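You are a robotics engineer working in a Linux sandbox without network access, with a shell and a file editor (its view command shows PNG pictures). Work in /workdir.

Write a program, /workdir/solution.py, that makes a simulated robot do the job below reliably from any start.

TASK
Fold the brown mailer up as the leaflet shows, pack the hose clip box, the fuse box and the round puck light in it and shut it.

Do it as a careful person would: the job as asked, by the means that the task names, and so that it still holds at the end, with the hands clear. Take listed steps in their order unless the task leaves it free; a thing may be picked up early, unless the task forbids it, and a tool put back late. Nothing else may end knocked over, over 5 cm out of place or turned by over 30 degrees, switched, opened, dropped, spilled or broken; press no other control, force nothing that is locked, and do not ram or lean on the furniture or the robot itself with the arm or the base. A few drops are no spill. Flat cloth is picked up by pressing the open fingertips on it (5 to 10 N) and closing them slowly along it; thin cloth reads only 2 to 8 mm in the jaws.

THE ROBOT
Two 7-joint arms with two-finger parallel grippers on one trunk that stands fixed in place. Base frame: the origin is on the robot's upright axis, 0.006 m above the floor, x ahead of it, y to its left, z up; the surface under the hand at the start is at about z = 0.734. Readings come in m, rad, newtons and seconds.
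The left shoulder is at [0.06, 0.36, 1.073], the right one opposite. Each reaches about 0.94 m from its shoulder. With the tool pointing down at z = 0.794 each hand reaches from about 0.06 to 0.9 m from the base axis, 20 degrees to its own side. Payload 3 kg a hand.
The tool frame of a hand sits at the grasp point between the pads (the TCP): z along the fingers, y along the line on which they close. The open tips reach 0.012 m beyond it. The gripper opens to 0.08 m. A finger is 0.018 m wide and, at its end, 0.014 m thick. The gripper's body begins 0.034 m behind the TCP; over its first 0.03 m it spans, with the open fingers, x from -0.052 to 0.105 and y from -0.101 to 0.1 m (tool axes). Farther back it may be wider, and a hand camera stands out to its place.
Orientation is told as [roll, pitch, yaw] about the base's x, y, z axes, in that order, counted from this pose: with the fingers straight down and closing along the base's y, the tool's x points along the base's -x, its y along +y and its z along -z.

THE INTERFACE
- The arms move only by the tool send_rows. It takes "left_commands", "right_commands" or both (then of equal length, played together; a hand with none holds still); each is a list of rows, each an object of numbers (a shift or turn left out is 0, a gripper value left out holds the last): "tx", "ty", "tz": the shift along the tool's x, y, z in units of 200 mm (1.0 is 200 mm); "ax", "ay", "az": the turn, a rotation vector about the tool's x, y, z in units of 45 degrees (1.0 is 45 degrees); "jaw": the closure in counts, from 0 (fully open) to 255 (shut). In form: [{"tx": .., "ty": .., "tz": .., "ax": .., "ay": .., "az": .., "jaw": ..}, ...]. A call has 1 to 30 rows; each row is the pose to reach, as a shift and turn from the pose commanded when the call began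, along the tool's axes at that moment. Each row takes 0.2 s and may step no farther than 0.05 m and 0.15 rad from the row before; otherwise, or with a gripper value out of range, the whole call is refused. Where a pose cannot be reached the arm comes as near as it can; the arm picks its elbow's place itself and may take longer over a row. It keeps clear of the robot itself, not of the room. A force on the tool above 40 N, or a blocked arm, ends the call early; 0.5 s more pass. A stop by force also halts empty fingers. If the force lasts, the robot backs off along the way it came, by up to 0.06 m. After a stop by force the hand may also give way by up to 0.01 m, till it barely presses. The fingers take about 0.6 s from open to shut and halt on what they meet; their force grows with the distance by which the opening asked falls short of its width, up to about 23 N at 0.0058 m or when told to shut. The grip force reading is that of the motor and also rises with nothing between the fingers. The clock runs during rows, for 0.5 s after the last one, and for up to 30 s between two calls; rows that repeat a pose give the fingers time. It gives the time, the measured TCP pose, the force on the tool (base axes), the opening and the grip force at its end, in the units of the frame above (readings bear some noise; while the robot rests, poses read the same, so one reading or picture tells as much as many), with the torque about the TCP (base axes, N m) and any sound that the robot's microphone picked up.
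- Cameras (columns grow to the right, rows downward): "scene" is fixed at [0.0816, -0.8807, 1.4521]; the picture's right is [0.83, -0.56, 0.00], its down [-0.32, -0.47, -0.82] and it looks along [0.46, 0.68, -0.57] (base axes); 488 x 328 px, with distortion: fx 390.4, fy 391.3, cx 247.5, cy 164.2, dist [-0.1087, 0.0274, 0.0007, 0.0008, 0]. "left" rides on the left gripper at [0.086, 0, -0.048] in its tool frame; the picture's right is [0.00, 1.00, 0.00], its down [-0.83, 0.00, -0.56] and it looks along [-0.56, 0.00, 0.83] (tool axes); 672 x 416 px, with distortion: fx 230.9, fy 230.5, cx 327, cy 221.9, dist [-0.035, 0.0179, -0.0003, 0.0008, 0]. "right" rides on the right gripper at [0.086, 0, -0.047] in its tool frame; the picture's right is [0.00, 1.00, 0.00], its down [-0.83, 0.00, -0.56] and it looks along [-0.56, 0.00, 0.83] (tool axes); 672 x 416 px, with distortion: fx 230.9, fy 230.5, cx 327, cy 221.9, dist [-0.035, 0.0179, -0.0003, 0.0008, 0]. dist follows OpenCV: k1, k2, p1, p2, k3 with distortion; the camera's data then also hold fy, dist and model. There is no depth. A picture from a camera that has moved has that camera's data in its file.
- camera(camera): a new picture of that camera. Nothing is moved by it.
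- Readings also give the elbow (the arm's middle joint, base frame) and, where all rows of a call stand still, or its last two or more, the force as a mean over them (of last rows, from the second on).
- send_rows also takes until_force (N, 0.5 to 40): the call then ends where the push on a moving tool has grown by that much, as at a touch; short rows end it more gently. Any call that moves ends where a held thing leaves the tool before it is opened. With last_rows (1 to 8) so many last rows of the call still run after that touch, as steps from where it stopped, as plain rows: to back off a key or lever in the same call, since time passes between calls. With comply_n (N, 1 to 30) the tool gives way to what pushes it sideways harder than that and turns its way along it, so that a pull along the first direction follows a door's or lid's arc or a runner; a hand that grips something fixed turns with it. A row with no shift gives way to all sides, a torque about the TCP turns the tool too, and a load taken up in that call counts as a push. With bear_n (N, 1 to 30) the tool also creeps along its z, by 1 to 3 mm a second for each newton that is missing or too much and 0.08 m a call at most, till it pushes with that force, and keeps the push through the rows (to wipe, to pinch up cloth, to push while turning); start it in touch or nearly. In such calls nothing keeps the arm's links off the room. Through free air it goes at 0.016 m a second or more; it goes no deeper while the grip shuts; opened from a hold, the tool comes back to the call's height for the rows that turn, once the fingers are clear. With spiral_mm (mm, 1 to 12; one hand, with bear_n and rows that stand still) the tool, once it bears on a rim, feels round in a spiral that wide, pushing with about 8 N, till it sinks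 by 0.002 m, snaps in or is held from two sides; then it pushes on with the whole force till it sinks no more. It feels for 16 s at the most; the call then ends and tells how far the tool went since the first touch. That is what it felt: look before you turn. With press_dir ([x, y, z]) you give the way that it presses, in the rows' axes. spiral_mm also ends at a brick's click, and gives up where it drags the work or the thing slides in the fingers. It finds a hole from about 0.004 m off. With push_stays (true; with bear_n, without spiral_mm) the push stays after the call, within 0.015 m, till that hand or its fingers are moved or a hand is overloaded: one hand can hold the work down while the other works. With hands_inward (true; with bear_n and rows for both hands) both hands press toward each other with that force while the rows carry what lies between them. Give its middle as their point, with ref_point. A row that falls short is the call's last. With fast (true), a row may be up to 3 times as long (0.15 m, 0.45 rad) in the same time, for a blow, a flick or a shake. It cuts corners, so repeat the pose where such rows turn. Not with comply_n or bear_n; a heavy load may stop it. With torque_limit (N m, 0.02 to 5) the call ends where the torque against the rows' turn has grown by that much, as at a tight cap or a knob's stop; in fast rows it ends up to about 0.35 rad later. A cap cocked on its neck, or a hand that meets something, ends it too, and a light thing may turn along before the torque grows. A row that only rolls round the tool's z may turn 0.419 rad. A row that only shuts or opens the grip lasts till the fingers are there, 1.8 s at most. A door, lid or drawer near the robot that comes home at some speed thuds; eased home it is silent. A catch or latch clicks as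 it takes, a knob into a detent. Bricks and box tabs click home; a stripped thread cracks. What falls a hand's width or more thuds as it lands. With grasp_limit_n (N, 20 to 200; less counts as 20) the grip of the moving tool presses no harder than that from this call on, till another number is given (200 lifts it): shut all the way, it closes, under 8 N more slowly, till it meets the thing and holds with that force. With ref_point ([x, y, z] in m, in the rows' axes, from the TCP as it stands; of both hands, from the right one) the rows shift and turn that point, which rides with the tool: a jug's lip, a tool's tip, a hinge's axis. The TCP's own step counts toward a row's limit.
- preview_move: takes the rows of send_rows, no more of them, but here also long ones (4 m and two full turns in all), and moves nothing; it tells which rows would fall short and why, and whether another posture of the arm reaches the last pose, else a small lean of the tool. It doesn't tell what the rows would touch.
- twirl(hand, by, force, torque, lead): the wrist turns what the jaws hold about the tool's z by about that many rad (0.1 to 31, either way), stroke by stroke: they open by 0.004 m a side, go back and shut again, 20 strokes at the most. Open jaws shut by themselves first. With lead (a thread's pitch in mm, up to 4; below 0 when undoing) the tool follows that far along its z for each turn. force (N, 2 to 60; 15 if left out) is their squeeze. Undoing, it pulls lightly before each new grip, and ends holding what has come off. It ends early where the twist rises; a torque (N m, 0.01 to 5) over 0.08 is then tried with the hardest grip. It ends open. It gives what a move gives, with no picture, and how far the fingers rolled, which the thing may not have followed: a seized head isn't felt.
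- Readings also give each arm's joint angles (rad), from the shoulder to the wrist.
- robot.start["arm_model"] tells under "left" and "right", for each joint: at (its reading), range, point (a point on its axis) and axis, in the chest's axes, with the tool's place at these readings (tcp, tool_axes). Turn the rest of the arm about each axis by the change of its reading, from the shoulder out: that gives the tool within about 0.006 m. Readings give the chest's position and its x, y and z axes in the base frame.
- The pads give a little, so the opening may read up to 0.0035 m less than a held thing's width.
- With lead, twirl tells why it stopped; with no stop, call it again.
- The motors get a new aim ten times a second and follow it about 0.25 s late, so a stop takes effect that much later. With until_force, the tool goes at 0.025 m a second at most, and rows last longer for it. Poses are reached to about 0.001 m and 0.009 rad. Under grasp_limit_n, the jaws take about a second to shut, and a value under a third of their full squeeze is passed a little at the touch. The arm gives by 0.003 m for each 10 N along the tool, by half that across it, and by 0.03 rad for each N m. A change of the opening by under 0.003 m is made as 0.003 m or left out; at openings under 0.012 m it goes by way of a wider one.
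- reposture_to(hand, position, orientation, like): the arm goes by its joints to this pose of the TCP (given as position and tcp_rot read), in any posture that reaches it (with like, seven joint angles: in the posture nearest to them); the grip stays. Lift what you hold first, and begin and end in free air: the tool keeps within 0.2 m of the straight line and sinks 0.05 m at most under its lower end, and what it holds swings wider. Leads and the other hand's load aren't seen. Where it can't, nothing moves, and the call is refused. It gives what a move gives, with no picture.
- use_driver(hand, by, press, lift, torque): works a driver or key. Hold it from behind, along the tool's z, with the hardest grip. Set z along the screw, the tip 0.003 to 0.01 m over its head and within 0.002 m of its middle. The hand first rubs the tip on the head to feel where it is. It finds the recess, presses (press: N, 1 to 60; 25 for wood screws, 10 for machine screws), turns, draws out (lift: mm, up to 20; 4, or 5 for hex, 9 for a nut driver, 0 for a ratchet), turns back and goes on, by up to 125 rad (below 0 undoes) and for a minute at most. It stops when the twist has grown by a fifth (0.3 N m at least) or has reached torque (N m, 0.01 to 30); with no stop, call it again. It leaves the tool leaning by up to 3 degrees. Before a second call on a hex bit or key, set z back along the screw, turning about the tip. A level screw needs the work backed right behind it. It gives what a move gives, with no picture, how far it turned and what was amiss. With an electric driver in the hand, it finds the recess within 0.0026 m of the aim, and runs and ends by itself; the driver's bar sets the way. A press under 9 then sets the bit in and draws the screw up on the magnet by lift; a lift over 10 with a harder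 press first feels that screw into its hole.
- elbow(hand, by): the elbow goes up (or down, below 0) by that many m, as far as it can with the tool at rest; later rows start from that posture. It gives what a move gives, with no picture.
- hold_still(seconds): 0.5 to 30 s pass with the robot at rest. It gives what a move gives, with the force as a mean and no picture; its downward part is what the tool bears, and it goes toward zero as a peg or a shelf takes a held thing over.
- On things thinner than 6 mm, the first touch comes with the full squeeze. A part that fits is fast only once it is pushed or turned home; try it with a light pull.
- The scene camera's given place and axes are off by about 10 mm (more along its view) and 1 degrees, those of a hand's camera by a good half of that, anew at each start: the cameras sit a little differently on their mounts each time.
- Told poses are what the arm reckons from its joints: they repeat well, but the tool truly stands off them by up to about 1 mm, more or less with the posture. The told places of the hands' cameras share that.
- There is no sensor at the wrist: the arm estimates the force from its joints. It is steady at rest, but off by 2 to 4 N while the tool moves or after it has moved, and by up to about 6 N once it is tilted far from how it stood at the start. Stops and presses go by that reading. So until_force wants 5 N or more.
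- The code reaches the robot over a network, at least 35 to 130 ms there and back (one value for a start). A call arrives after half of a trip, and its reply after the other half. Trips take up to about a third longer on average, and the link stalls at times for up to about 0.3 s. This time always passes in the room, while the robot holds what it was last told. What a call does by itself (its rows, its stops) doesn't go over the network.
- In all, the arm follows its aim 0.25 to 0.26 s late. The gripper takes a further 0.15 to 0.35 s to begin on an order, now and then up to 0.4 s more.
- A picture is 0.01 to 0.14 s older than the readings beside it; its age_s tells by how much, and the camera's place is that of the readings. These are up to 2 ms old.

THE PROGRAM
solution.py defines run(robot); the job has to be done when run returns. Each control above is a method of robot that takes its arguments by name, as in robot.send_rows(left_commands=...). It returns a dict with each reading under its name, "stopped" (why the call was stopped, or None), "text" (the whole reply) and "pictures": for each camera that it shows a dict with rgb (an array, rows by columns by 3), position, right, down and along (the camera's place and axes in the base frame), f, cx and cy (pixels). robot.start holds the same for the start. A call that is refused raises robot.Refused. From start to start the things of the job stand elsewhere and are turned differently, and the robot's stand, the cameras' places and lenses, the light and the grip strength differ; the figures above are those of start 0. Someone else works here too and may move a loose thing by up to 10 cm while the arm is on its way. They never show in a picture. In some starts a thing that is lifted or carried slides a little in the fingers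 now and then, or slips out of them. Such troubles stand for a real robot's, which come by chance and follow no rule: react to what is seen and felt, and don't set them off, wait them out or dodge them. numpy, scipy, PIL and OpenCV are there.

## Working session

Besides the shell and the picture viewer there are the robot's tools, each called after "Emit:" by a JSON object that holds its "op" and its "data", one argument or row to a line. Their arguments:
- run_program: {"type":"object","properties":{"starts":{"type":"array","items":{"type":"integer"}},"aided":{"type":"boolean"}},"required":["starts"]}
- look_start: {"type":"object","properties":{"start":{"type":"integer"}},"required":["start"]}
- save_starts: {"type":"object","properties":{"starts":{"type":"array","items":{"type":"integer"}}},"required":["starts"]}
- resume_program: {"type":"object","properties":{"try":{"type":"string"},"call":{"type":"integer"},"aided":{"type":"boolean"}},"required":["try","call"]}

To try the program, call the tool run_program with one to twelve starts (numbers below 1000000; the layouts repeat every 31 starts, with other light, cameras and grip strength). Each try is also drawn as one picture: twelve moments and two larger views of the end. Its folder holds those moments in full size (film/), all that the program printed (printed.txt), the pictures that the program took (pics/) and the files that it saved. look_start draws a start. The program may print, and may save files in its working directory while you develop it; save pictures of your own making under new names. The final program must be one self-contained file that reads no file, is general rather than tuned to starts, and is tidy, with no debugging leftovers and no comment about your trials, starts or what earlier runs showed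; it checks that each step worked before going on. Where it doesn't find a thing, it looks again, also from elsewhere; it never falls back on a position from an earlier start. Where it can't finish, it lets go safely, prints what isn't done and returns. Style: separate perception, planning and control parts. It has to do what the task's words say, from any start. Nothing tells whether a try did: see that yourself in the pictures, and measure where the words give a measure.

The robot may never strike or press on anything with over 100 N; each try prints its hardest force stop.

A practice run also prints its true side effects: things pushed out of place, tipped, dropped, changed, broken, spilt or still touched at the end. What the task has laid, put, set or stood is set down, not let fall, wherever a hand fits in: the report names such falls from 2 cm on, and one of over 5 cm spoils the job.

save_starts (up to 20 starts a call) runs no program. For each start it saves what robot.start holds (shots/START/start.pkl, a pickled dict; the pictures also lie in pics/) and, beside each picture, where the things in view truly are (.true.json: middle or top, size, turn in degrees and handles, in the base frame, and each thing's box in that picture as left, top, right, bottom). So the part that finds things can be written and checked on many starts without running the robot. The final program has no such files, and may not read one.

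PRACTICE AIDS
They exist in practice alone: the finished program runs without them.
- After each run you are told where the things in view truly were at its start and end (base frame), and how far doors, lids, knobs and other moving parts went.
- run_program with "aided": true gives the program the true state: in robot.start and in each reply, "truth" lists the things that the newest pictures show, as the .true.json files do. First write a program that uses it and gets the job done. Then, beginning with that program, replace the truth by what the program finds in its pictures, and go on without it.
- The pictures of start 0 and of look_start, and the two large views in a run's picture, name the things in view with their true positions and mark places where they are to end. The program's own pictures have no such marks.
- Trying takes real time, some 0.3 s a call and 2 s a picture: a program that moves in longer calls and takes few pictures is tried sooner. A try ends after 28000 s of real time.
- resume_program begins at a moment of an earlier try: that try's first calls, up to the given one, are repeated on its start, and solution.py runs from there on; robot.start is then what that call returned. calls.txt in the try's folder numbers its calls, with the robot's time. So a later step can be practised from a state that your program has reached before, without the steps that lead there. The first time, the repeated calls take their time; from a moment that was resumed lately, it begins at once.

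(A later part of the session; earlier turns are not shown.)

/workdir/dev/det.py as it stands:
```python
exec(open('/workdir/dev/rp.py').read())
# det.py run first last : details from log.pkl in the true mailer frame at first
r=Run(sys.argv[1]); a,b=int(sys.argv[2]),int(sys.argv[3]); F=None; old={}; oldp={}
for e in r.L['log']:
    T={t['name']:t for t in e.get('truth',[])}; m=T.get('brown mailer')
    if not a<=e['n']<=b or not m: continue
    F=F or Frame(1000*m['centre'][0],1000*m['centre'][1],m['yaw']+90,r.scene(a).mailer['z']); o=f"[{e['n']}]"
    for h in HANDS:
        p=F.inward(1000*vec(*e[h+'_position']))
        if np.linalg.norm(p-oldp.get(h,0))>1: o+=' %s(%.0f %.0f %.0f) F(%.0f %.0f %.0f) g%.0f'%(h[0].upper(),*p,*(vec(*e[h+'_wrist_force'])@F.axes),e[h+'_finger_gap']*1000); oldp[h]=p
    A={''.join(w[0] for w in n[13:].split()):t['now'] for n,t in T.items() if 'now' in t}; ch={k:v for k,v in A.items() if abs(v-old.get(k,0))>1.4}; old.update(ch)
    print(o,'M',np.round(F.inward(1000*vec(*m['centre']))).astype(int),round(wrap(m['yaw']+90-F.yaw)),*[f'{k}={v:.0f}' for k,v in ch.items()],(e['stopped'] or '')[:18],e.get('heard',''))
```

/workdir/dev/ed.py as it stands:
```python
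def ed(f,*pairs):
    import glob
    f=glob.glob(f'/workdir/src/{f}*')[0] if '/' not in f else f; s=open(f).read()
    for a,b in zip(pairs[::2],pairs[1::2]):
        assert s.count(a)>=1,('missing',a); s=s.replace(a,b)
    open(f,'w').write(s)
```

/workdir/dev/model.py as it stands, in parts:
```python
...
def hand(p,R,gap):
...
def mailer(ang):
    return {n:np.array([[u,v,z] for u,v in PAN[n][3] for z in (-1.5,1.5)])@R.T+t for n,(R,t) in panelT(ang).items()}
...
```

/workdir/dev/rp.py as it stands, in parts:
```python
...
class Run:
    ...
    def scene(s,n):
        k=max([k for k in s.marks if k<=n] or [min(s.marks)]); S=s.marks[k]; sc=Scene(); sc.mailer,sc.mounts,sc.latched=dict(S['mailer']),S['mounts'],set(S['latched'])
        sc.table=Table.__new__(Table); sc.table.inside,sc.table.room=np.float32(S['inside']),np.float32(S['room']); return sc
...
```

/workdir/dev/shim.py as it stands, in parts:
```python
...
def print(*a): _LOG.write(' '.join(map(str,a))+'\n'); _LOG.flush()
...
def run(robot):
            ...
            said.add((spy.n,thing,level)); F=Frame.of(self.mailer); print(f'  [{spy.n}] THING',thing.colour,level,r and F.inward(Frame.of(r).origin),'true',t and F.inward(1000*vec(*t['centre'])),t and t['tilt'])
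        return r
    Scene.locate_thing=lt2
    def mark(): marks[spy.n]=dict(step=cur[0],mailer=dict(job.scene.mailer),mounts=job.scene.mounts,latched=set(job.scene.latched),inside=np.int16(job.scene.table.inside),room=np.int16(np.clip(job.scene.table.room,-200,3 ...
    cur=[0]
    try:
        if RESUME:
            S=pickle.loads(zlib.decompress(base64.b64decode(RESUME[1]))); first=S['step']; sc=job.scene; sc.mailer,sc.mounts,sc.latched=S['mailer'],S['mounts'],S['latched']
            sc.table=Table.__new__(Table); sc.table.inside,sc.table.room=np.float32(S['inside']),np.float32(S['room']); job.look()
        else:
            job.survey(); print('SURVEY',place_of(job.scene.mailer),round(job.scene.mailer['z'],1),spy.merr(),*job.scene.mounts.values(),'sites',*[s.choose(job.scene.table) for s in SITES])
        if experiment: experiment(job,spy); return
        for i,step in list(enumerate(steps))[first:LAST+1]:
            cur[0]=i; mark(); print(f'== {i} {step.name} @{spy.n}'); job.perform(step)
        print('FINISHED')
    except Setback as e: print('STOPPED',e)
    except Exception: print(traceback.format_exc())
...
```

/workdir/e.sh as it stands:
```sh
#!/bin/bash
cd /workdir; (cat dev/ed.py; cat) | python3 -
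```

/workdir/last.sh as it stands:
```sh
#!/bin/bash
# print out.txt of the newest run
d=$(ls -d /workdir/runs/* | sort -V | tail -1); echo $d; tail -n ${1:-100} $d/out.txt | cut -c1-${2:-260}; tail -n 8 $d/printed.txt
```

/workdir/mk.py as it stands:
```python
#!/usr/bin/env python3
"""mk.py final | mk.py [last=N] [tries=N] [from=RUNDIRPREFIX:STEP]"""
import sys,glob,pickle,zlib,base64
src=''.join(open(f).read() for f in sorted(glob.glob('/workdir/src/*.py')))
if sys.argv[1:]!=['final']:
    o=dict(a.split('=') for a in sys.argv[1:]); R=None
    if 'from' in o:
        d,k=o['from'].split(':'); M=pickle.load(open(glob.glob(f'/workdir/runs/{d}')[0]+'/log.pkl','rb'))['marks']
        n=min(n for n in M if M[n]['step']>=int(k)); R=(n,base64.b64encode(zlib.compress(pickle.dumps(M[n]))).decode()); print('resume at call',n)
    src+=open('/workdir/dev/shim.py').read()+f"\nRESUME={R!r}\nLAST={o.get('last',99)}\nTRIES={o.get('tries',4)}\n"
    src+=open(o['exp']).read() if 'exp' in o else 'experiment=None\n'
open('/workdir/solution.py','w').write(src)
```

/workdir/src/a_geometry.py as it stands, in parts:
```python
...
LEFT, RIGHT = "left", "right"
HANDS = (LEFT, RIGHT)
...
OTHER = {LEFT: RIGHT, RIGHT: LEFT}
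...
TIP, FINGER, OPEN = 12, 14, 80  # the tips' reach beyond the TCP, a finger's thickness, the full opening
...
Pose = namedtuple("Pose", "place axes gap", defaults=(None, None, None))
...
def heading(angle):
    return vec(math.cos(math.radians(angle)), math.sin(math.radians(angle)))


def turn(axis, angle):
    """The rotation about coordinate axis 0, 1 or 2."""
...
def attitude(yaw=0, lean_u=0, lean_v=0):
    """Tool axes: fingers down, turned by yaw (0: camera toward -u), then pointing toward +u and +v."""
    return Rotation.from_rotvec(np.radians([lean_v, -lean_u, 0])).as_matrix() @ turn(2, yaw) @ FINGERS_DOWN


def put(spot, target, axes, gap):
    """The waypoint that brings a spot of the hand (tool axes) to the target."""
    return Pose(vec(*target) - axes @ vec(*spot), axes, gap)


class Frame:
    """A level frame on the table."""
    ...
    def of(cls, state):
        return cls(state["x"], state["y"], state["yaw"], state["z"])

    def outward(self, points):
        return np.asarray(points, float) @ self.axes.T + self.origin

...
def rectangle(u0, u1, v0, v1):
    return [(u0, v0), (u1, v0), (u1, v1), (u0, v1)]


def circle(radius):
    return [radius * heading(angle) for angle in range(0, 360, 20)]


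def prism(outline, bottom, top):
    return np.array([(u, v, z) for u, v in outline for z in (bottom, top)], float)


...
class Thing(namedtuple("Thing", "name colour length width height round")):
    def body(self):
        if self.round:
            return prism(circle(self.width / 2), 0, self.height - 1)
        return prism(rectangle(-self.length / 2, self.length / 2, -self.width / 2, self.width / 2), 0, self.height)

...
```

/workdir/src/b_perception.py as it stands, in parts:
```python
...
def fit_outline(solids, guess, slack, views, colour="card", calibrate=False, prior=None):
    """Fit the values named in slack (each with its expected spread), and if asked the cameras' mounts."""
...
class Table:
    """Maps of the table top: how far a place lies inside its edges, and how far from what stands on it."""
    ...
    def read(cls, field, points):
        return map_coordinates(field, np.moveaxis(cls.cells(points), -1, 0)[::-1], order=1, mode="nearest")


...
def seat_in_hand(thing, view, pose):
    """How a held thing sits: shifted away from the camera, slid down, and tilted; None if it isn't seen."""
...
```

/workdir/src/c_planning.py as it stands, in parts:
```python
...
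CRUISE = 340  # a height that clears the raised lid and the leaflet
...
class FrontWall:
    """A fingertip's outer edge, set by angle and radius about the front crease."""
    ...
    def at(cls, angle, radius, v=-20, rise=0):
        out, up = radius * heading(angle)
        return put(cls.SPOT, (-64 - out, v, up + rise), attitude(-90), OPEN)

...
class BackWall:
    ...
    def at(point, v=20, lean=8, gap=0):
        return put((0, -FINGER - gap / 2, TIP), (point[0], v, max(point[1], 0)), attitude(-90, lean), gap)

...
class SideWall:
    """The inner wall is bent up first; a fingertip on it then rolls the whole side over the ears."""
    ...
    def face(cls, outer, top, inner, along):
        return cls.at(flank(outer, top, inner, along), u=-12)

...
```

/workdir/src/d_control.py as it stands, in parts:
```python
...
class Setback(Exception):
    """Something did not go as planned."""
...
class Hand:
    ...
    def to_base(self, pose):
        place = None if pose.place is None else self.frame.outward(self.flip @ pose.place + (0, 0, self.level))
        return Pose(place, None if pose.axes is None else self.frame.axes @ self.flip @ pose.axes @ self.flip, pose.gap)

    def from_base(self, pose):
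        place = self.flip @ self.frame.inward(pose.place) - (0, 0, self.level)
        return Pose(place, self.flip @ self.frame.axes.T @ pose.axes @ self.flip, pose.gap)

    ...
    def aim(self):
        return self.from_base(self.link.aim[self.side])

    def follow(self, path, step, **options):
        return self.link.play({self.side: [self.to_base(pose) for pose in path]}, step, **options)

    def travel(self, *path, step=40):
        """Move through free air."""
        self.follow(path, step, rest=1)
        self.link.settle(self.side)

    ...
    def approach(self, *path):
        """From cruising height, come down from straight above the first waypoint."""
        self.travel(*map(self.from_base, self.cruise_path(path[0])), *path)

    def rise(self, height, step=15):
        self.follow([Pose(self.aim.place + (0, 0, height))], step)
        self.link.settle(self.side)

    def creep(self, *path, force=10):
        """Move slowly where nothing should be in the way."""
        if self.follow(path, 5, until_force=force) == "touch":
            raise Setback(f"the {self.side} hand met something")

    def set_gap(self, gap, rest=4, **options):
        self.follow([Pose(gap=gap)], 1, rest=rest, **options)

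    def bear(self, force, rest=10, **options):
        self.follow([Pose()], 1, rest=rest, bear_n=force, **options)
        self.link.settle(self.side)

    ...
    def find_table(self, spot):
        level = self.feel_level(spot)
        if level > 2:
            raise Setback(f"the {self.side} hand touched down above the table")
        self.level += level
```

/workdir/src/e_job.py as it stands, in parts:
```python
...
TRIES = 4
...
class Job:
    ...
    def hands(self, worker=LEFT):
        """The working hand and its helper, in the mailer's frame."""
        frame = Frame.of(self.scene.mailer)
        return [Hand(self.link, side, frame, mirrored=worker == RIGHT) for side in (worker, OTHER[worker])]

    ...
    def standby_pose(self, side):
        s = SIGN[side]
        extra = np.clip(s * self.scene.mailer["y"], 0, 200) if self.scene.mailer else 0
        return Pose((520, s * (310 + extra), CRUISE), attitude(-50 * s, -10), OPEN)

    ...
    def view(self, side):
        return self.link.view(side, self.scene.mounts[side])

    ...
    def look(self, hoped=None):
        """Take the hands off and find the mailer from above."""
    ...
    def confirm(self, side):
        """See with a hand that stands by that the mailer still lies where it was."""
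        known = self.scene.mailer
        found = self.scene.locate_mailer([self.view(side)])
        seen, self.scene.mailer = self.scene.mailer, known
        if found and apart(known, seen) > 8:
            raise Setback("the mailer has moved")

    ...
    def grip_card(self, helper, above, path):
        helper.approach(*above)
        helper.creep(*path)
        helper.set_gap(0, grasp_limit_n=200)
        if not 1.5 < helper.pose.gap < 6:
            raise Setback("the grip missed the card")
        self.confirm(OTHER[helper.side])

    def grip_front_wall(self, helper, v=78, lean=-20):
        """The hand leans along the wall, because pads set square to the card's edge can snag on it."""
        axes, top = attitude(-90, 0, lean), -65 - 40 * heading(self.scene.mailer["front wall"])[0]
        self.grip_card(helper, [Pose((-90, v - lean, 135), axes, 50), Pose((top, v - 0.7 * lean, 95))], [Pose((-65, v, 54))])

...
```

```bash
cd /workdir && python3 dev/det.py 058_start4 253 275; echo; for r in 058_start0 058_start3 058_start6; do echo "## $r"; grep -E "^==|^While|^STOP|^FIN" runs/$r/out.txt | cut -c1-150 | tail -22; done
```

```text
[254] L(-6 311 339) F(-1 -2 -0) g80 R(-17 -329 340) F(1 1 0) g80 M [0 0 1] 0 tf=21 lfe=87 lbe=83 rbe=-4  
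[255] M [0 0 1] 0  
[256] R(-71 -91 95) F(-1 -0 2) g50 M [0 0 1] 0 fw=82 bw=84  
[257] R(-65 -77 55) F(-1 0 1) g50 M [0 0 1] 0  
[258] M [ 0 -2  1] -1 fw=90 bw=80  
[260] M [ 0 -2  1] -1  
[261] L(-28 301 41) F(-2 1 -0) g56 R(-64 -77 55) F(-2 0 14) g3 M [ 0 -2  1] -1  
[262] L(-28 301 16) F(0 -1 1) g56 M [ 0 -2  1] -1  
[263] L(-28 301 11) F(1 0 -0) g56 M [ 0 -2  1] -1 stopped in row 11  
[264] L(-28 287 12) F(-1 6 -2) g55 M [ 0 -2  1] -1  
[265] L(-27 265 63) F(-2 6 2) g55 M [ 1 -3  1] -1 liw=22 lwt=24  
[266] L(-28 297 12) F(-1 -1 1) g56 M [ 1 -3  1] -1 liw=6 lwt=6  
[267] L(-28 244 68) F(-1 2 2) g56 M [ 1 -3  1] -1 liw=25 lwt=42  
[268] L(-8 218 67) F(-7 3 16) g56 M [ 3 -4  1] -2 liw=53 lwt=36  
[269] L(-9 97 87) F(-3 1 2) g56 R(-64 -78 55) F(-0 0 14) g3 M [ 2 -4  1] -1 lwt=54 liw=48 low=76 lfe=89 lbe=86  
[270] L(-7 89 72) F(-1 -2 7) g56 R(-62 -78 55) F(1 -1 2) g3 M [ 4 -3  1] -1 lwt=30 liw=83 low=85 lbe=99 stopped in row 8 ( 
[271] L(-8 90 82) F(-2 1 2) g56 M [ 3 -3  1] -1 liw=72 lwt=36 low=75 lbe=86  
[272] L(-8 91 340) F(-1 -0 1) g56 R(-63 -77 55) F(0 0 4) g3 M [ 3 -3  1] -1 lfe=87  
[273] L(-6 310 340) F(-1 1 -2) g80 M [ 2 -3  1] -1 lbe=84  
[274] M [ 2 -3  1] -1 fw=82  
[275] R(-63 -78 66) F(0 -0 -1) g45 M [ 2 -3  1] -1  

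## 058_start0
== 2 raise the back wall @120
== 3 fold in the left ears @146
== 4 set the back wall upright @208
== 5 roll in the left wall @228
== 6 fold in the right ears @268
== 7 set the back wall upright @314
== 8 roll in the right wall @314
While trying to roll in the right wall: stopped in row 8 (right hand): the force on the tool passed its limit at 41 N (the readings are from after the
== 9 pack the hose clip box @377
== 10 pack the round puck light @414
== 11 pack the fuse box @437
== 12 fold the left wing @460
== 13 fold the right wing @483
== 14 fold the tuck @506
== 15 shut the lid @535
While trying to shut the lid: stopped in row 8 (right hand): the force on the tool passed its limit at 44 N (the readings are from after the stop); th
While withdrawing: a hand fell short of its aim
While withdrawing: a hand fell short of its aim
While trying to shut the lid: stopped in row 8 (right hand): the force on the tool passed its limit at 48 N (the readings are from after the stop); th
While withdrawing: a hand fell short of its aim
While withdrawing: a hand fell short of its aim
STOPPED could not shut the lid
## 058_start3
While making room: the right hand felt no table
While making room: the right hand felt no table
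While making room: the right hand felt no table
While making room: the right hand felt no table
While making room: the right hand felt no table
While trying to raise the front wall: the mailer did not get to its place
While making room: the right hand felt no table
While making room: the right hand felt no table
While making room: the right hand felt no table
While making room: the right hand felt no table
While making room: the right hand felt no table
While making room: the right hand felt no table
While making room: the right hand felt no table
While making room: the right hand felt no table
While making room: the right hand felt no table
While making room: the right hand felt no table
While making room: the right hand felt no table
While making room: the right hand felt no table
While making room: the right hand felt no table
While making room: the right hand felt no table
While trying to raise the front wall: the mailer did not get to its place
STOPPED could not raise the front wall
## 058_start6
== 0 raise the front wall @25
== 1 ease the tuck's crease @69
== 2 raise the back wall @123
== 3 fold in the left ears @149
While making room: the grip missed the fuse box
== 4 set the back wall upright @224
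== 5 roll in the left wall @244
== 6 fold in the right ears @283
== 7 set the back wall upright @344
== 8 roll in the right wall @344
== 9 pack the hose clip box @384
== 10 pack the round puck light @423
While trying to pack the round puck light: the round puck light has slid in the fingers
While trying to pack the round puck light: the round puck light has slid in the fingers
STOPPED could not pack the round puck light
```

```bash
cd /workdir && python3 dev/det.py 058_start4 276 310 | cut -c1-170; echo; python3 dev/det.py 058_start0 314 377 | cut -c1-170 | grep -E "riw|rwt|stop"
```

```text
[276] L(-13 312 340) F(-1 1 -1) g80 R(-63 -77 341) F(0 0 -1) g45 M [0 0 1] 0 tf=21 liw=49 fw=82 lwt=28 rbe=-4 bw=80  
[277] R(-12 -326 338) F(1 2 -0) g80 M [0 0 1] 0 low=41 lfe=87 lbe=84  
[278] L(-51 153 340) F(-2 -0 -1) g80 R(-51 -147 340) F(1 -0 -1) g80 M [0 0 1] 0  
[281] L(-14 310 339) F(-2 0 0) g80 R(-13 -326 340) F(1 2 -0) g80 M [0 0 1] 0  
[282] R(-70 -90 95) F(-1 -0 1) g50 M [0 0 1] 0  
[283] R(-65 -77 55) F(0 -0 2) g50 M [0 0 1] 0  
[284] M [-1 -1  1] 0 fw=90 bw=78  
[286] M [-1 -1  1] 0  
[287] L(-31 302 41) F(-1 0 1) g56 M [-1 -1  1] 0  
[288] L(-27 300 17) F(-1 0 -0) g56 M [-1 -1  1] 0  
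[289] L(-28 301 11) F(-3 0 0) g56 M [-1 -1  1] 0 stopped in row 12  
[290] L(-29 244 68) F(-1 1 1) g56 M [-1 -1  1] 0  
[291] L(-10 219 61) F(0 0 1) g56 M [-1 -1  1] 0 lwt=30 liw=56  
[292] L(-12 98 87) F(-1 1 2) g56 M [ 0 -2  1] 0 lwt=36 liw=65 low=79 lfe=89 lbe=87  
[293] L(-9 88 73) F(-1 -2 6) g56 R(-64 -77 54) F(0 1 3) g3 M [ 1 -1  1] 0 liw=82 lwt=30 low=85 lbe=98 bw=80 stopped in row 8 ( 
[294] L(-10 91 82) F(-2 2 0) g59 M [ 1 -2  1] 0 liw=73 lwt=35 low=76 lbe=86  
[295] L(-10 89 340) F(-0 0 1) g59 M [ 0 -2  1] 0 lfe=87  
[296] L(-13 310 340) F(-2 1 0) g80 R(-65 -77 55) F(-0 1 4) g3 M [ 0 -1  1] 0 lbe=84  
[297] M [ 0 -2  1] 0 fw=82  
[298] R(-64 -77 66) F(-0 0 0) g45 M [ 0 -2  1] 0  
[299] R(-65 -78 341) F(0 -0 0) g45 M [ 0 -2  1] 0 liw=50 lwt=27  
[300] R(-13 -326 339) F(2 1 0) g80 M [ 0 -2  1] 0 low=44  
[301] L(-49 150 341) F(-3 -1 -1) g80 R(-48 -149 339) F(1 0 -0) g80 M [ 0 -2  1] 0  

[324] R(-29 -301 13) F(1 1 0) g56 M [0 0 1] 0 stopped in row 9 ( 
[326] R(-28 -265 65) F(-0 -8 6) g54 M [1 2 1] 0 riw=33 rwt=14  
[327] R(-28 -295 13) F(1 -1 1) g56 M [1 2 1] 0 riw=12 rwt=-0  
[328] R(-28 -243 69) F(0 -3 1) g56 M [1 2 1] 0 riw=55 rwt=14  
[329] R(-9 -217 65) F(-1 -2 7) g56 M [3 3 1] 2 riw=89 rwt=4  
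[330] L(-64 80 54) F(-2 2 14) g3 R(-10 -96 87) F(-0 -1 3) g56 M [3 2 1] 1 riw=92 rwt=10 row=80 rfe=89 rbe=89  
[331] L(-63 80 54) F(-0 0 0) g3 R(-9 -94 69) F(-1 2 7) g56 M [3 2 1] 1 riw=114 rwt=7 stopped in row 8 ( 
[332] R(-9 -95 79) F(1 0 -1) g56 M [3 1 1] 1 riw=107 row=74  
[338] L(-2 312 339) F(-0 -1 0) g79 M [3 2 1] 1 riw=60 rwt=1  
[350] R(-23 -300 12) F(1 0 0) g56 M [4 2 1] 1 stopped in row 11  
[352] R(-5 -216 62) F(1 -1 -0) g56 M [4 2 1] 1 rwt=3 riw=78 row=47  
[353] R(-8 -95 88) F(1 -1 2) g56 M [4 2 1] 1 rwt=6 riw=88 row=90 rfe=90 rbe=90  
[354] R(-7 -100 50) F(-0 1 0) g56 M [4 2 1] 1 riw=136 rwt=9  
[355] R(-7 -94 43) F(-1 4 -1) g16 M [4 2 1] 1 riw=129 rwt=40  
[356] R(-8 -97 43) F(-0 3 -0) g38 M [4 2 1] 1 rwt=30  
[357] L(-62 79 54) F(0 -4 15) g3 R(-6 -93 37) F(-2 4 27) g38 M [4 2 1] 1 riw=66 rwt=91  
[358] R(-7 -97 38) F(0 2 3) g38 M [4 2 1] 1 row=89 riw=82 rwt=79  
[359] R(-7 -97 42) F(-1 3 -1) g9 M [4 2 1] 1 riw=112 rwt=68  
[361] R(-6 -97 37) F(-4 -3 24) g11 M [4 2 1] 1 riw=95 rwt=86  click, click
[362] R(-7 -98 38) F(1 -1 1) g33 M [4 2 1] 1 rwt=84  
[363] R(-6 -96 37) F(-8 -5 26) g33 M [4 2 1] 1 riw=92 row=90 rwt=89  
```

```bash
cd /workdir && cat dev/ed.py && ./e.sh <<'E'
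ed('a','''    def body(self):
        if self.round:
            return prism(circle(self.width / 2), 0, self.height - 1)
        return prism(rectangle(-self.length / 2, self.length / 2, -self.width / 2, self.width / 2), 0, self.height)

    def solids(self, state):
        """The part that has the thing's colour; of the puck, that is its top alone."""
        part = prism(circle(self.width / 2 - 1.5), self.height - 3, self.height - 1) if self.round else self.body()
        return [Frame.of(state).outward(part)]
''','''    def body(self):
        """The part that has the thing's colour; of the puck, that is its top alone."""
        if self.round:
            return prism(circle(self.width / 2 - 1.5), self.height - 3, self.height - 1)
        return prism(rectangle(-self.length / 2, self.length / 2, -self.width / 2, self.width / 2), 0, self.height)

    def solids(self, state):
        return [Frame.of(state).outward(self.body())]
''')
ed('b','''                      "any": top & clear & ~table,
''','',
'''self.masks["table"] if colour in ("card", "any") else''','''self.masks["table"] if colour == "card" else''',
'''if colour in ("white", "any"):''','''if colour == "white":''',
'''    slack, colour = {"shift": 10, "drop": 2, "tilt": 8}, "any" if thing.round else thing.colour
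    fits = [fit_outline(solids, {"shift": shift, "drop": 0, "tilt": 0}, slack, [view], colour) for shift in (0, -8, 8)]''',
'''    slack = {"shift": 10, "drop": 2, "tilt": 8}
    fits = [fit_outline(solids, {"shift": shift, "drop": 0, "tilt": 0}, slack, [view], thing.colour) for shift in (0, -8, 8)]''',
'"""How a held thing sits','"""How a held box sits')
ed('c','''    GAP = 56
''','''    GAP = 66
''','''    @staticmethod
    def astride(gap, v=None, z=42):''','''    @classmethod
    def roll(cls):
        """Ends by drawing the wall inward, so that it stands upright wherever the fingertip took hold."""
        return ([cls.face(a, 9, max(84, 95 - a / 3), 52) for a in (*range(5, 46, 8), *range(50, 91, 8))]
                + [cls.at((38, 73.5), u=-12)])

    @staticmethod
    def turn_down():
        """The inner finger leads the wall down into the box while the outer one closes in on the outer wall."""
        def pose(gap):
            z, inner = (np.interp(gap, (30, 38, 46, 54, 62, 66), row) for row in ((31, 37, 43.5, 51, 60, 68), (75, 68, 62, 57, 53.5, 52)))
            return Pose((-12, inner + gap / 2, z + TIP), attitude(), gap)
        return [pose(gap) for gap in range(66, 29, -4)]

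    @staticmethod
    def astride(gap, v=None, z=42):''')
ed('d','''    def cruise_path(self, pose):
        """Base-frame waypoints at cruising height to above the pose, turning the way the wrist can."""
''','''    def overhead(self, pose):
        """The base-frame pose at cruising height above this one, or as near as the arm reaches."""
        above = self.to_base(pose._replace(place=(*pose.place[:2], CRUISE)))
        out = above.place[:2] - SHOULDER[self.side]
        above.place[:2] -= out * max(0, 1 - CRUISE_REACH / np.linalg.norm(out))
        return above

    def cruise_path(self, pose):
        """Base-frame waypoints at cruising height to above the pose, turning the way the wrist can."""
''','''self.to_base(pose._replace(place=(*pose.place[:2], CRUISE)))
        halfway''','''self.overhead(pose)
        halfway''')
ed('c','''SHOULDER = {''','''CRUISE_REACH = 715  # how far from its shoulder a hand gets at that height
SHOULDER = {''')
ed('e','''        for hand in sorted(map(self.table_hand, HANDS), key=lambda hand: -hand.pose.place[2]):
            for _ in range(TRIES):
                try:
                    if hand.pose.place[2] < CRUISE - 30:
                        if 1.5 < hand.pose.gap < 20:
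                            hand.set_gap(45)
                        hand.rise(12, 6)
                        hand.travel(Pose((*hand.aim.place[:2], CRUISE)), step=30)
                        hand.approach(self.standby_pose(hand.side))
                    break
                except Setback as setback:
                    print(f"While withdrawing: {setback}")
''','''        for hand in 3 * sorted(map(self.table_hand, HANDS), key=lambda hand: -hand.pose.place[2]):
            try:
                if hand.pose.place[2] < CRUISE - 30:
                    if 1.5 < hand.pose.gap < 20:
                        hand.set_gap(45)
                    hand.rise(12, 6)
                    clear = Pose((*hand.aim.place[:2], max(150, hand.aim.place[2])))
                    hand.travel(clear, hand.from_base(hand.overhead(hand.aim._replace(gap=None))), step=30)
                    hand.approach(self.standby_pose(hand.side))
            except Setback as setback:
                print(f"While withdrawing: {setback}")
''','''        if not 1.5 < helper.pose.gap < 6:
            raise Setback("the grip missed the card")
        self.confirm(OTHER[helper.side])
''','''        if not 1.5 < helper.pose.gap < 6:
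            raise Setback("the grip missed the card")
        self.confirm(OTHER[helper.side])
''','''        axes, top = attitude(-90, 0, lean), -65 - 40 * heading(self.scene.mailer["front wall"])[0]
        self.grip_card(helper, [Pose((-90, v - lean, 135), axes, 50), Pose((top, v - 0.7 * lean, 95))], [Pose((-65, v, 54))])
''','''        bend = min(self.scene.mailer["front wall"], 90)
        above = FrontWall.grip(bend, v, lean, 42)
        self.grip_card(helper, [Pose((-90, v - lean, 135), above.axes, 50), above], [FrontWall.grip(bend, v, lean)])
        helper.follow([FrontWall.grip(90, v, lean)], 2)
''','''self.grip_front_wall(hand, 45, -14)''','''self.grip_front_wall(hand, 25, 12)''',
'''            hand.find_table((0, 0, TIP))
            hand.follow([start], 1)''','''            if Table.read(self.scene.table.inside, start.place[None]) > 20:
                hand.find_table((0, 0, TIP))
            hand.follow([start], 1)''',
'''for a, along in ((70, 60), (78, 54), (86, 47))], 6)
        worker.follow([SideWall.face(a, 9, 84, 47) for a in (*range(5, 46, 8), *range(50, 91, 8))], 12)
        worker.follow([SideWall.face(90, 10, a, along) for a, along in ((95, 49), (105, 52), (115, 55), (124, 57))], 8)
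        worker.follow([SideWall.astride(gap, z=43) for gap in (44, 38, 32, 26, 20, 14)], 40, rest=3)
''','''for a, along in ((70, 60), (80, 58), (92, 57), (96, 52))], 6)
        worker.follow(SideWall.roll(), 12)
        worker.creep(*SideWall.turn_down(), force=18)
        worker.follow([SideWall.astride(gap, z=43) for gap in (26, 20, 14)], 40, rest=3)
''','''            seat = seat_in_hand(thing, self.view(hand.side), self.link.pose(hand.side))
''','''            seat = None if thing.round else seat_in_hand(thing, self.view(hand.side), self.link.pose(hand.side))
''')
ed('c','''    @classmethod
    def lift(cls):''','''    @staticmethod
    def grip(bend, v, lean, short_by=0):
        """The helper's pose with the wall between its pads."""
        tilt = turn(1, bend - 90)
        return put((0, 0, short_by), (-64, v, 0) + tilt @ (-0.5, 0, 54), tilt @ attitude(-90, 0, lean), None)

    @classmethod
    def lift(cls):''')
E
./mk.py tries=2 last=5 from=058_start4:5
```

```text
def ed(f,*pairs):
    import glob
    f=glob.glob(f'/workdir/src/{f}*')[0] if '/' not in f else f; s=open(f).read()
    for a,b in zip(pairs[::2],pairs[1::2]):
        assert s.count(a)>=1,('missing',a); s=s.replace(a,b)
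    open(f,'w').write(s)
resume at call 253
```

Emit:
{"op": "resume_program", "data": {
  "try": "058_start4",
  "call": 253,
  "aided": true
}}

```text
start 4: the program ran to its end; ended at 708 s after 62 calls; force stops 0; side effects: none; picture: runs/059_start4/film.png
truly, at the start (base frame, m): brown mailer middle [0.509, -0.002, 0.732], turned 142.0 degrees; hose clip box middle [0.591, -0.297, 0.74], turned 55.0 degrees; brown mailer inside top [0.506, -0.005, 0.734], turned 142.0 degrees; fuse box middle [0.632, 0.194, 0.74], turned 21.0 degrees; round puck light middle [0.428, 0.289, 0.74], turned -67.0 degrees; brown mailer left inner wall middle [0.675, -0.132, 0.732], turned to 0.0 degrees (shut 90.0, open 0.0); mailer leaflet middle [0.792, -0.423, 0.863], turned -75.0 degrees; brown mailer left back ear middle [0.55, -0.157, 0.732], turned to 0.0 degrees (shut 90.0, open 0.0); brown mailer left wall top middle [0.646, -0.11, 0.732], turned to 0.0 degrees (shut 90.0, open 0.0); brown mailer left outer wall middle [0.617, -0.087, 0.732], turned to 0.0 degrees (shut 90.0, open 0.0); brown mailer left lid wing middle [0.48, -0.228, 0.732], turned to 0.0 degrees (shut 90.0, open 0.0); brown mailer right front ear middle [0.467, 0.154, 0.732], turned to -0.0 degrees (shut 90.0, open 0.0); brown mailer left front ear middle [0.67, -0.005, 0.732], turned to -0.0 degrees (shut 90.0, open 0.0); brown mailer front wall middle [0.569, 0.075, 0.732], turned to 0.0 degrees (shut 90.0, open 0.0); brown mailer back wall middle [0.448, -0.079, 0.732], turned to -0.0 degrees (shut 90.0, open 0.0); brown mailer lid middle [0.388, -0.154, 0.732], turned to 0.0 degrees (shut 90.0, open 0.0)
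truly, at the end (base frame, m): brown mailer middle [0.532, 0.019, 0.732], turned -89.0 degrees; hose clip box middle [0.591, -0.297, 0.74], turned 55.0 degrees; brown mailer inside top [0.536, 0.019, 0.734], turned -89.0 degrees; fuse box middle [0.7, 0.39, 0.74], turned 20.0 degrees; round puck light middle [0.413, 0.44, 0.74], turned -67.0 degrees; brown mailer tuck flap middle [0.592, 0.02, 0.954], turned to 20.6 degrees (shut 90.0, open 0.0); brown mailer left lid wing middle [0.599, 0.137, 0.864], turned to 0.0 degrees (shut 90.0, open 0.0); brown mailer right lid wing middle [0.601, -0.098, 0.864], turned to 0.1 degrees (shut 90.0, open 0.0); brown mailer left wall top middle [0.531, 0.119, 0.8], turned to 88.4 degrees (shut 90.0, open 0.0); brown mailer lid middle [0.6, 0.02, 0.863], turned to 0.7 degrees (shut 90.0, open 0.0); brown mailer right front ear middle [0.469, -0.11, 0.765], turned to -0.8 degrees (shut 90.0, open 0.0); brown mailer left outer wall middle [0.531, 0.123, 0.766], turned to 89.6 degrees (shut 90.0, open 0.0); brown mailer left inner wall middle [0.531, 0.115, 0.767], turned to 91.0 degrees (shut 90.0, open 0.0); brown mailer right back ear middle [0.601, -0.109, 0.765], turned to -3.7 degrees (shut 90.0, open 0.0); brown mailer front wall middle [0.468, 0.018, 0.766], turned to 90.0 degrees (shut 90.0, open 0.0); brown mailer right outer wall middle [0.534, -0.118, 0.732], turned to 0.1 degrees (shut 90.0, open 0.0)
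truly, parts that move: brown mailer left inner wall turns from 90 (shut) to 0 (open) degrees: 0 at the start, 0 to 128.3 on the way, 91 at the end; brown mailer left back ear turns from 90 (shut) to 0 (open) degrees: 0 at the start, -16.7 to 144.2 on the way, 89.6 at the end; brown mailer left wall top turns from 90 (shut) to 0 (open) degrees: 0 at the start, 0 to 91.2 on the way, 88.4 at the end; brown mailer left outer wall turns from 90 (shut) to 0 (open) degrees: 0 at the start, 0 to 90.4 on the way, 89.6 at the end; brown mailer left lid wing turns from 90 (shut) to 0 (open) degrees: 0 at the start, 0 to 0 on the way, 0 at the end; brown mailer right front ear turns from 90 (shut) to 0 (open) degrees: -0 at the start, -10.7 to -0 on the way, -0.8 at the end; brown mailer left front ear turns from 90 (shut) to 0 (open) degrees: -0 at the start, -10.7 to 149.9 on the way, 89.6 at the end; brown mailer front wall turns from 90 (shut) to 0 (open) degrees: 0 at the start, 0 to 140.1 on the way, 90 at the end
```

```bash
cd /workdir && ./last.sh 45 170
```

```text
/workdir/runs/059_start4
[263] grip_front_wall+5.follow R(-64 -79 54.3) F(-1 1 0) g2.9 |M -0 -1 -1 y0| B=81 F=90
[264] roll_side+3.bear_down R(-64 -78 54.2) F(-3 -1 14) g2.9 |M -0 0 -1 y0|
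[265] roll_side+4.approach L(-32 305 42.0) F(-2 0 -0) g66.0 |M -0 0 -1 y0|
[266] roll_side+5.creep L(-30 306 17.3) F(-2 -0 -1) g66.0 |M -0 0 -1 y0|
[267] roll_side+6.find_table L(-31 306 11.5) F(-0 -0 0) g66.0 |M -0 0 -1 y0| stopped in row 12 (left hand): TOUCH
[268] roll_side+8.follow L(-30 292 11.6) F(-0 9 0) g64.9 |M 1 -1 -1 y-1|
[269] roll_side+9.follow L(-30 271 63.7) F(-3 7 4) g65.1 |M 1 -1 -1 y-1| Li=31 Lt=16
[270] roll_side+10.follow L(-31 301 12.1) F(-2 0 1) g66.0 |M 1 -1 -1 y0| Li=11 Lt=2
[271] roll_side+11.follow L(-31 249 67.5) F(-2 4 1) g65.6 |M 1 -1 -1 y0| Li=51 Lo=2 Lt=16
[272] roll_side+12.follow L(-12 214 65.3) F(-3 2 3) g65.8 |M 2 -2 -1 y-1| Li=86 Lo=-0
[273] roll_side+13.follow L(-12 85 85.1) F(-1 1 2) g66.0 |M 2 -1 -1 y-1| Lbe=90 Lfe=90 Li=82 Lo=90 Lt=12
[274] roll_side+14.creep L(-12 89 44.6) F(-1 -1 5) g29.0 |M 1 -1 -1 y-1| Li=128 Lt=22
[275] roll_side+15.follow L(-12 98 42.5) F(-2 -3 1) g14.3 |M 1 1 -1 y0| Li=123 Lt=48
[276] latch+4.follow L(-12 99 41.6) F(-2 -2 1) g38.5 |M 1 1 -1 y0| Li=119 Lt=38
[277] latch+5.bear L(-11 97 37.3) F(-9 -0 25) g38.5 |M 1 1 -1 y0| B=83 Li=82 Lt=77
[278] latch+6.rise L(-12 99 38.9) F(-1 0 -1) g38.5 |M 1 1 -1 y0| Li=96 Lt=64
[279] latch+9.follow L(-12 100 41.3) F(-1 -3 1) g8.8 |M 1 0 -1 y0| Li=119 Lt=61
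[280] latch+10.set_gap L(-12 100 41.5) F(-1 -3 -0) g10.3 |M 1 0 -1 y0|
[281] latch+11.bear L(-11 100 38.0) F(-7 1 20) g10.3 |M 1 0 -1 y0| Li=110 Lt=69
[282] latch+12.set_gap L(-11 99 38.7) F(-1 -1 2) g34.5 |M 1 0 -1 y0| Li=102 Lt=61
[283] latch+13.bear L(-11 98 35.9) F(-8 -0 23) g34.3 |M 1 0 -1 y0| B=84 Li=72 Lt=90
[284] latch+14.rise L(-11 99 40.3) F(-2 -1 0) g34.5 |M 1 0 -1 y0| Li=91 Lt=72
[285] latch+4.follow L(-11 99 42.1) F(-2 -1 0) g38.5 |M 1 0 -1 y0| Li=92 Lo=88 Lt=66
[286] latch+5.bear L(-11 97 35.7) F(-8 1 25) g38.5 |M 1 0 -1 y0| Li=69 Lt=91
[287] latch+6.rise L(-11 99 37.7) F(-1 0 -1) g38.5 |M 1 0 -1 y0| Li=86 Lt=75
[288] latch+9.follow L(-12 99 41.7) F(-2 -4 1) g9.0 |M 1 -1 -1 y0| Li=111 Lo=90 Lt=69
[289] latch+10.set_gap L(-12 100 41.8) F(-1 -2 -0) g9.2 |M 1 0 -1 y0|
[290] latch+11.bear L(-12 99 37.9) F(-8 2 20) g10.8 |M 1 0 -1 y0| Li=108
[291] latch+12.set_gap L(-11 99 38.2) F(-2 -0 1) g34.3 |M 1 0 -1 y0| Li=95
[292] latch+13.bear L(-11 97 35.6) F(-6 1 24) g34.3 |M 1 0 -1 y0| Li=71 Lt=91
[293] latch+14.rise L(-11 99 41.1) F(-2 1 1) g34.5 |M 1 0 -1 y0| Li=88 Lt=74
[294] latch+4.follow L(-12 99 42.0) F(-1 -0 0) g38.5 |M 1 0 -1 y0| Lo=88 Lt=69
[295] latch+5.bear L(-11 96 35.7) F(-7 0 24) g38.5 |M 1 0 -1 y0| Li=70 Lo=90 Lt=91
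[296] latch+6.rise L(-12 99 37.1) F(-2 -2 2) g38.5 |M 1 0 -1 y0| Li=80 Lt=80
[297] latch+9.follow L(-12 100 40.5) F(-1 -4 1) g9.0 |M 1 0 -1 y0| Li=111 Lt=69
[298] latch+10.set_gap L(-12 100 40.9) F(-2 -2 -0) g10.8 |M 1 0 -1 y0| Li=109
[299] latch+11.bear L(-11 100 35.5) F(-8 2 19) g11.0 |M 1 0 -1 y0| B=88 Li=91 Lt=90 heard: click, click
[300] latch+12.set_gap L(-11 100 35.9) F(-3 1 1) g34.3 |M 1 0 -1 y0|
[301] latch+13.bear L(-11 99 35.7) F(-9 3 24) g34.3 |M 1 0 -1 y0|
[302] latch+14.rise L(-11 100 40.6) F(-0 -1 -0) g34.3 |M 1 0 -1 y0|
[303] roll_side+19.set_gap L(-11 100 40.8) F(-0 -1 -0) g44.4 |M 1 0 -1 y0|
[304] roll_side+20.rise L(-11 100 111.1) F(-1 -0 -0) g44.4 |M 1 0 -1 y0|
[305] roll_side+21.travel L(-30 220 169.1) F(-2 -1 -1) g44.4 |M 1 0 -1 y0|
  [315] SEE2  [533.   19.4   0.5] |M -1 -0 -1 y1| 261/0.98 F=84(90) Lbe=82(90) Lo=89(90) Lt=83(88) Li=91(91)
FINISHED
```

```bash
cd /workdir && ./e.sh <<'E'
ed('/workdir/mk.py','''    src+=open('/workdir/dev/shim.py')''','''    if 'at' in o:
        d,n=o['at'].split(':'); n=int(n); L=pickle.load(open(glob.glob(f'/workdir/runs/{d}')[0]+'/log.pkl','rb')); M=L['marks']
        S=M[max(k for k in M if k<=n)]; f=next(f for f in L['fits'] if f[0]>n); S.update(mailer=f[2],nolook=1)
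        R=(n,base64.b64encode(zlib.compress(pickle.dumps(S))).decode())
    src+=open('/workdir/dev/shim.py')''')
ed('/workdir/dev/shim.py',"np.float32(S['room']); job.look()","np.float32(S['room']); S.get('nolook') or job.look()")
E
cat > exp/latch.py <<'E'
def experiment(job,spy):
    w=job.hands(LEFT)[0]; w.level=-0.5
    w.bear(30,15)
    w.rise(20)
    w.follow([SideWall.astride(38,99)],40,rest=3); w.bear(30,15); z=w.pose.place[2]; w.rise(20)
    w.follow([SideWall.astride(g,z=z-0.5) for g in (30,24,18,13)],40,rest=3)
    w.set_gap(9.6); w.set_gap(6); w.set_gap(0); w.set_gap(9.6)
    w.bear(22,12); w.bear(30,12)
E
./mk.py at=059_start4:281 exp=exp/latch.py
```

```text
(no output)
```

Emit:
{"op": "resume_program", "data": {
  "try": "059_start4",
  "call": 281,
  "aided": true
}}

```text
start 4: the program ran to its end; ended at 638 s after 1 calls; force stops 1, the hardest at 40 N; side effects: parcel front is still touched; parcel left side is still touched; parcel left inner is still touched; parcel left roll is still touched; picture: runs/060_start4/film.png
truly, at the start (base frame, m): brown mailer middle [0.509, -0.002, 0.732], turned 142.0 degrees; hose clip box middle [0.591, -0.297, 0.74], turned 55.0 degrees; brown mailer inside top [0.506, -0.005, 0.734], turned 142.0 degrees; fuse box middle [0.632, 0.194, 0.74], turned 21.0 degrees; round puck light middle [0.428, 0.289, 0.74], turned -67.0 degrees; brown mailer left inner wall middle [0.675, -0.132, 0.732], turned to 0.0 degrees (shut 90.0, open 0.0); mailer leaflet middle [0.792, -0.423, 0.863], turned -75.0 degrees; brown mailer left back ear middle [0.55, -0.157, 0.732], turned to 0.0 degrees (shut 90.0, open 0.0); brown mailer left wall top middle [0.646, -0.11, 0.732], turned to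 0.0 degrees (shut 90.0, open 0.0); brown mailer left outer wall middle [0.617, -0.087, 0.732], turned to 0.0 degrees (shut 90.0, open 0.0); brown mailer left lid wing middle [0.48, -0.228, 0.732], turned to 0.0 degrees (shut 90.0, open 0.0); brown mailer right front ear middle [0.467, 0.154, 0.732], turned to -0.0 degrees (shut 90.0, open 0.0); brown mailer left front ear middle [0.67, -0.005, 0.732], turned to -0.0 degrees (shut 90.0, open 0.0); brown mailer front wall middle [0.569, 0.075, 0.732], turned to 0.0 degrees (shut 90.0, open 0.0); brown mailer back wall middle [0.448, -0.079, 0.732], turned to -0.0 degrees (shut 90.0, open 0.0); brown mailer lid middle [0.388, -0.154, 0.732], turned to 0.0 degrees (shut 90.0, open 0.0)
truly, at the end (base frame, m): brown mailer middle [0.533, 0.019, 0.732], turned -89.0 degrees; hose clip box middle [0.591, -0.297, 0.74], turned 55.0 degrees; brown mailer inside top [0.537, 0.019, 0.734], turned -89.0 degrees; round puck light middle [0.413, 0.44, 0.74], turned -67.0 degrees; brown mailer left inner wall middle [0.531, 0.116, 0.769], turned to 109.4 degrees (shut 90.0, open 0.0); brown mailer left outer wall middle [0.531, 0.122, 0.766], turned to 90.0 degrees (shut 90.0, open 0.0); brown mailer left front ear middle [0.496, 0.118, 0.765], turned to 89.6 degrees (shut 90.0, open 0.0); brown mailer left wall top middle [0.531, 0.119, 0.801], turned to 70.7 degrees (shut 90.0, open 0.0); brown mailer left back ear middle [0.57, 0.119, 0.768], turned to 89.6 degrees (shut 90.0, open 0.0); brown mailer right front ear middle [0.47, -0.111, 0.765], turned to -0.8 degrees (shut 90.0, open 0.0); brown mailer front wall middle [0.469, 0.018, 0.766], turned to 89.6 degrees (shut 90.0, open 0.0); brown mailer right outer wall middle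 [0.535, -0.119, 0.732], turned to 0.2 degrees (shut 90.0, open 0.0); brown mailer right wall top middle [0.535, -0.156, 0.733], turned to -0.1 degrees (shut 90.0, open 0.0); brown mailer back wall middle [0.601, 0.02, 0.766], turned to 83.5 degrees (shut 90.0, open 0.0); brown mailer left lid wing middle [0.609, 0.137, 0.863], turned to 0.0 degrees (shut 90.0, open 0.0); brown mailer right back ear middle [0.604, -0.109, 0.765], turned to -3.7 degrees (shut 90.0, open 0.0)
truly, parts that move: brown mailer left inner wall turns from 90 (shut) to 0 (open) degrees: 0 at the start, 0 to 128.3 on the way, 109.4 at the end; brown mailer left back ear turns from 90 (shut) to 0 (open) degrees: 0 at the start, 0 to 90.2 on the way, 89.6 at the end; brown mailer left wall top turns from 90 (shut) to 0 (open) degrees: 0 at the start, 0 to 76.6 on the way, 70.7 at the end; brown mailer left outer wall turns from 90 (shut) to 0 (open) degrees: 0 at the start, 0 to 90.4 on the way, 90 at the end; brown mailer left lid wing turns from 90 (shut) to 0 (open) degrees: 0 at the start, 0 to 0 on the way, 0 at the end; brown mailer right front ear turns from 90 (shut) to 0 (open) degrees: -0 at the start, -0.8 to -0 on the way, -0.8 at the end; brown mailer left front ear turns from 90 (shut) to 0 (open) degrees: -0 at the start, -0 to 90 on the way, 89.6 at the end; brown mailer front wall turns from 90 (shut) to 0 (open) degrees: 0 at the start, 0 to 90.1 on the way, 89.6 at the end
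```

```bash
cd /workdir && ./last.sh 45 170
```

```text
/workdir/runs/060_start4
[282] _run_module_as_main+25._run_code L(-10 100 37.9) F(-11 2 30) g9.2 |M 2 0 -1 y0| B=84 F=90 Lbe=90 Lfe=90 Li=109 Lo=90 Lt=71 stopped in row 8 (left hand): LIMIT 40 N
STOPPED stopped in row 8 (left hand): the force on the tool passed its limit at 40 N (the readings are from after the stop); the commanded pose is now the measured one
```

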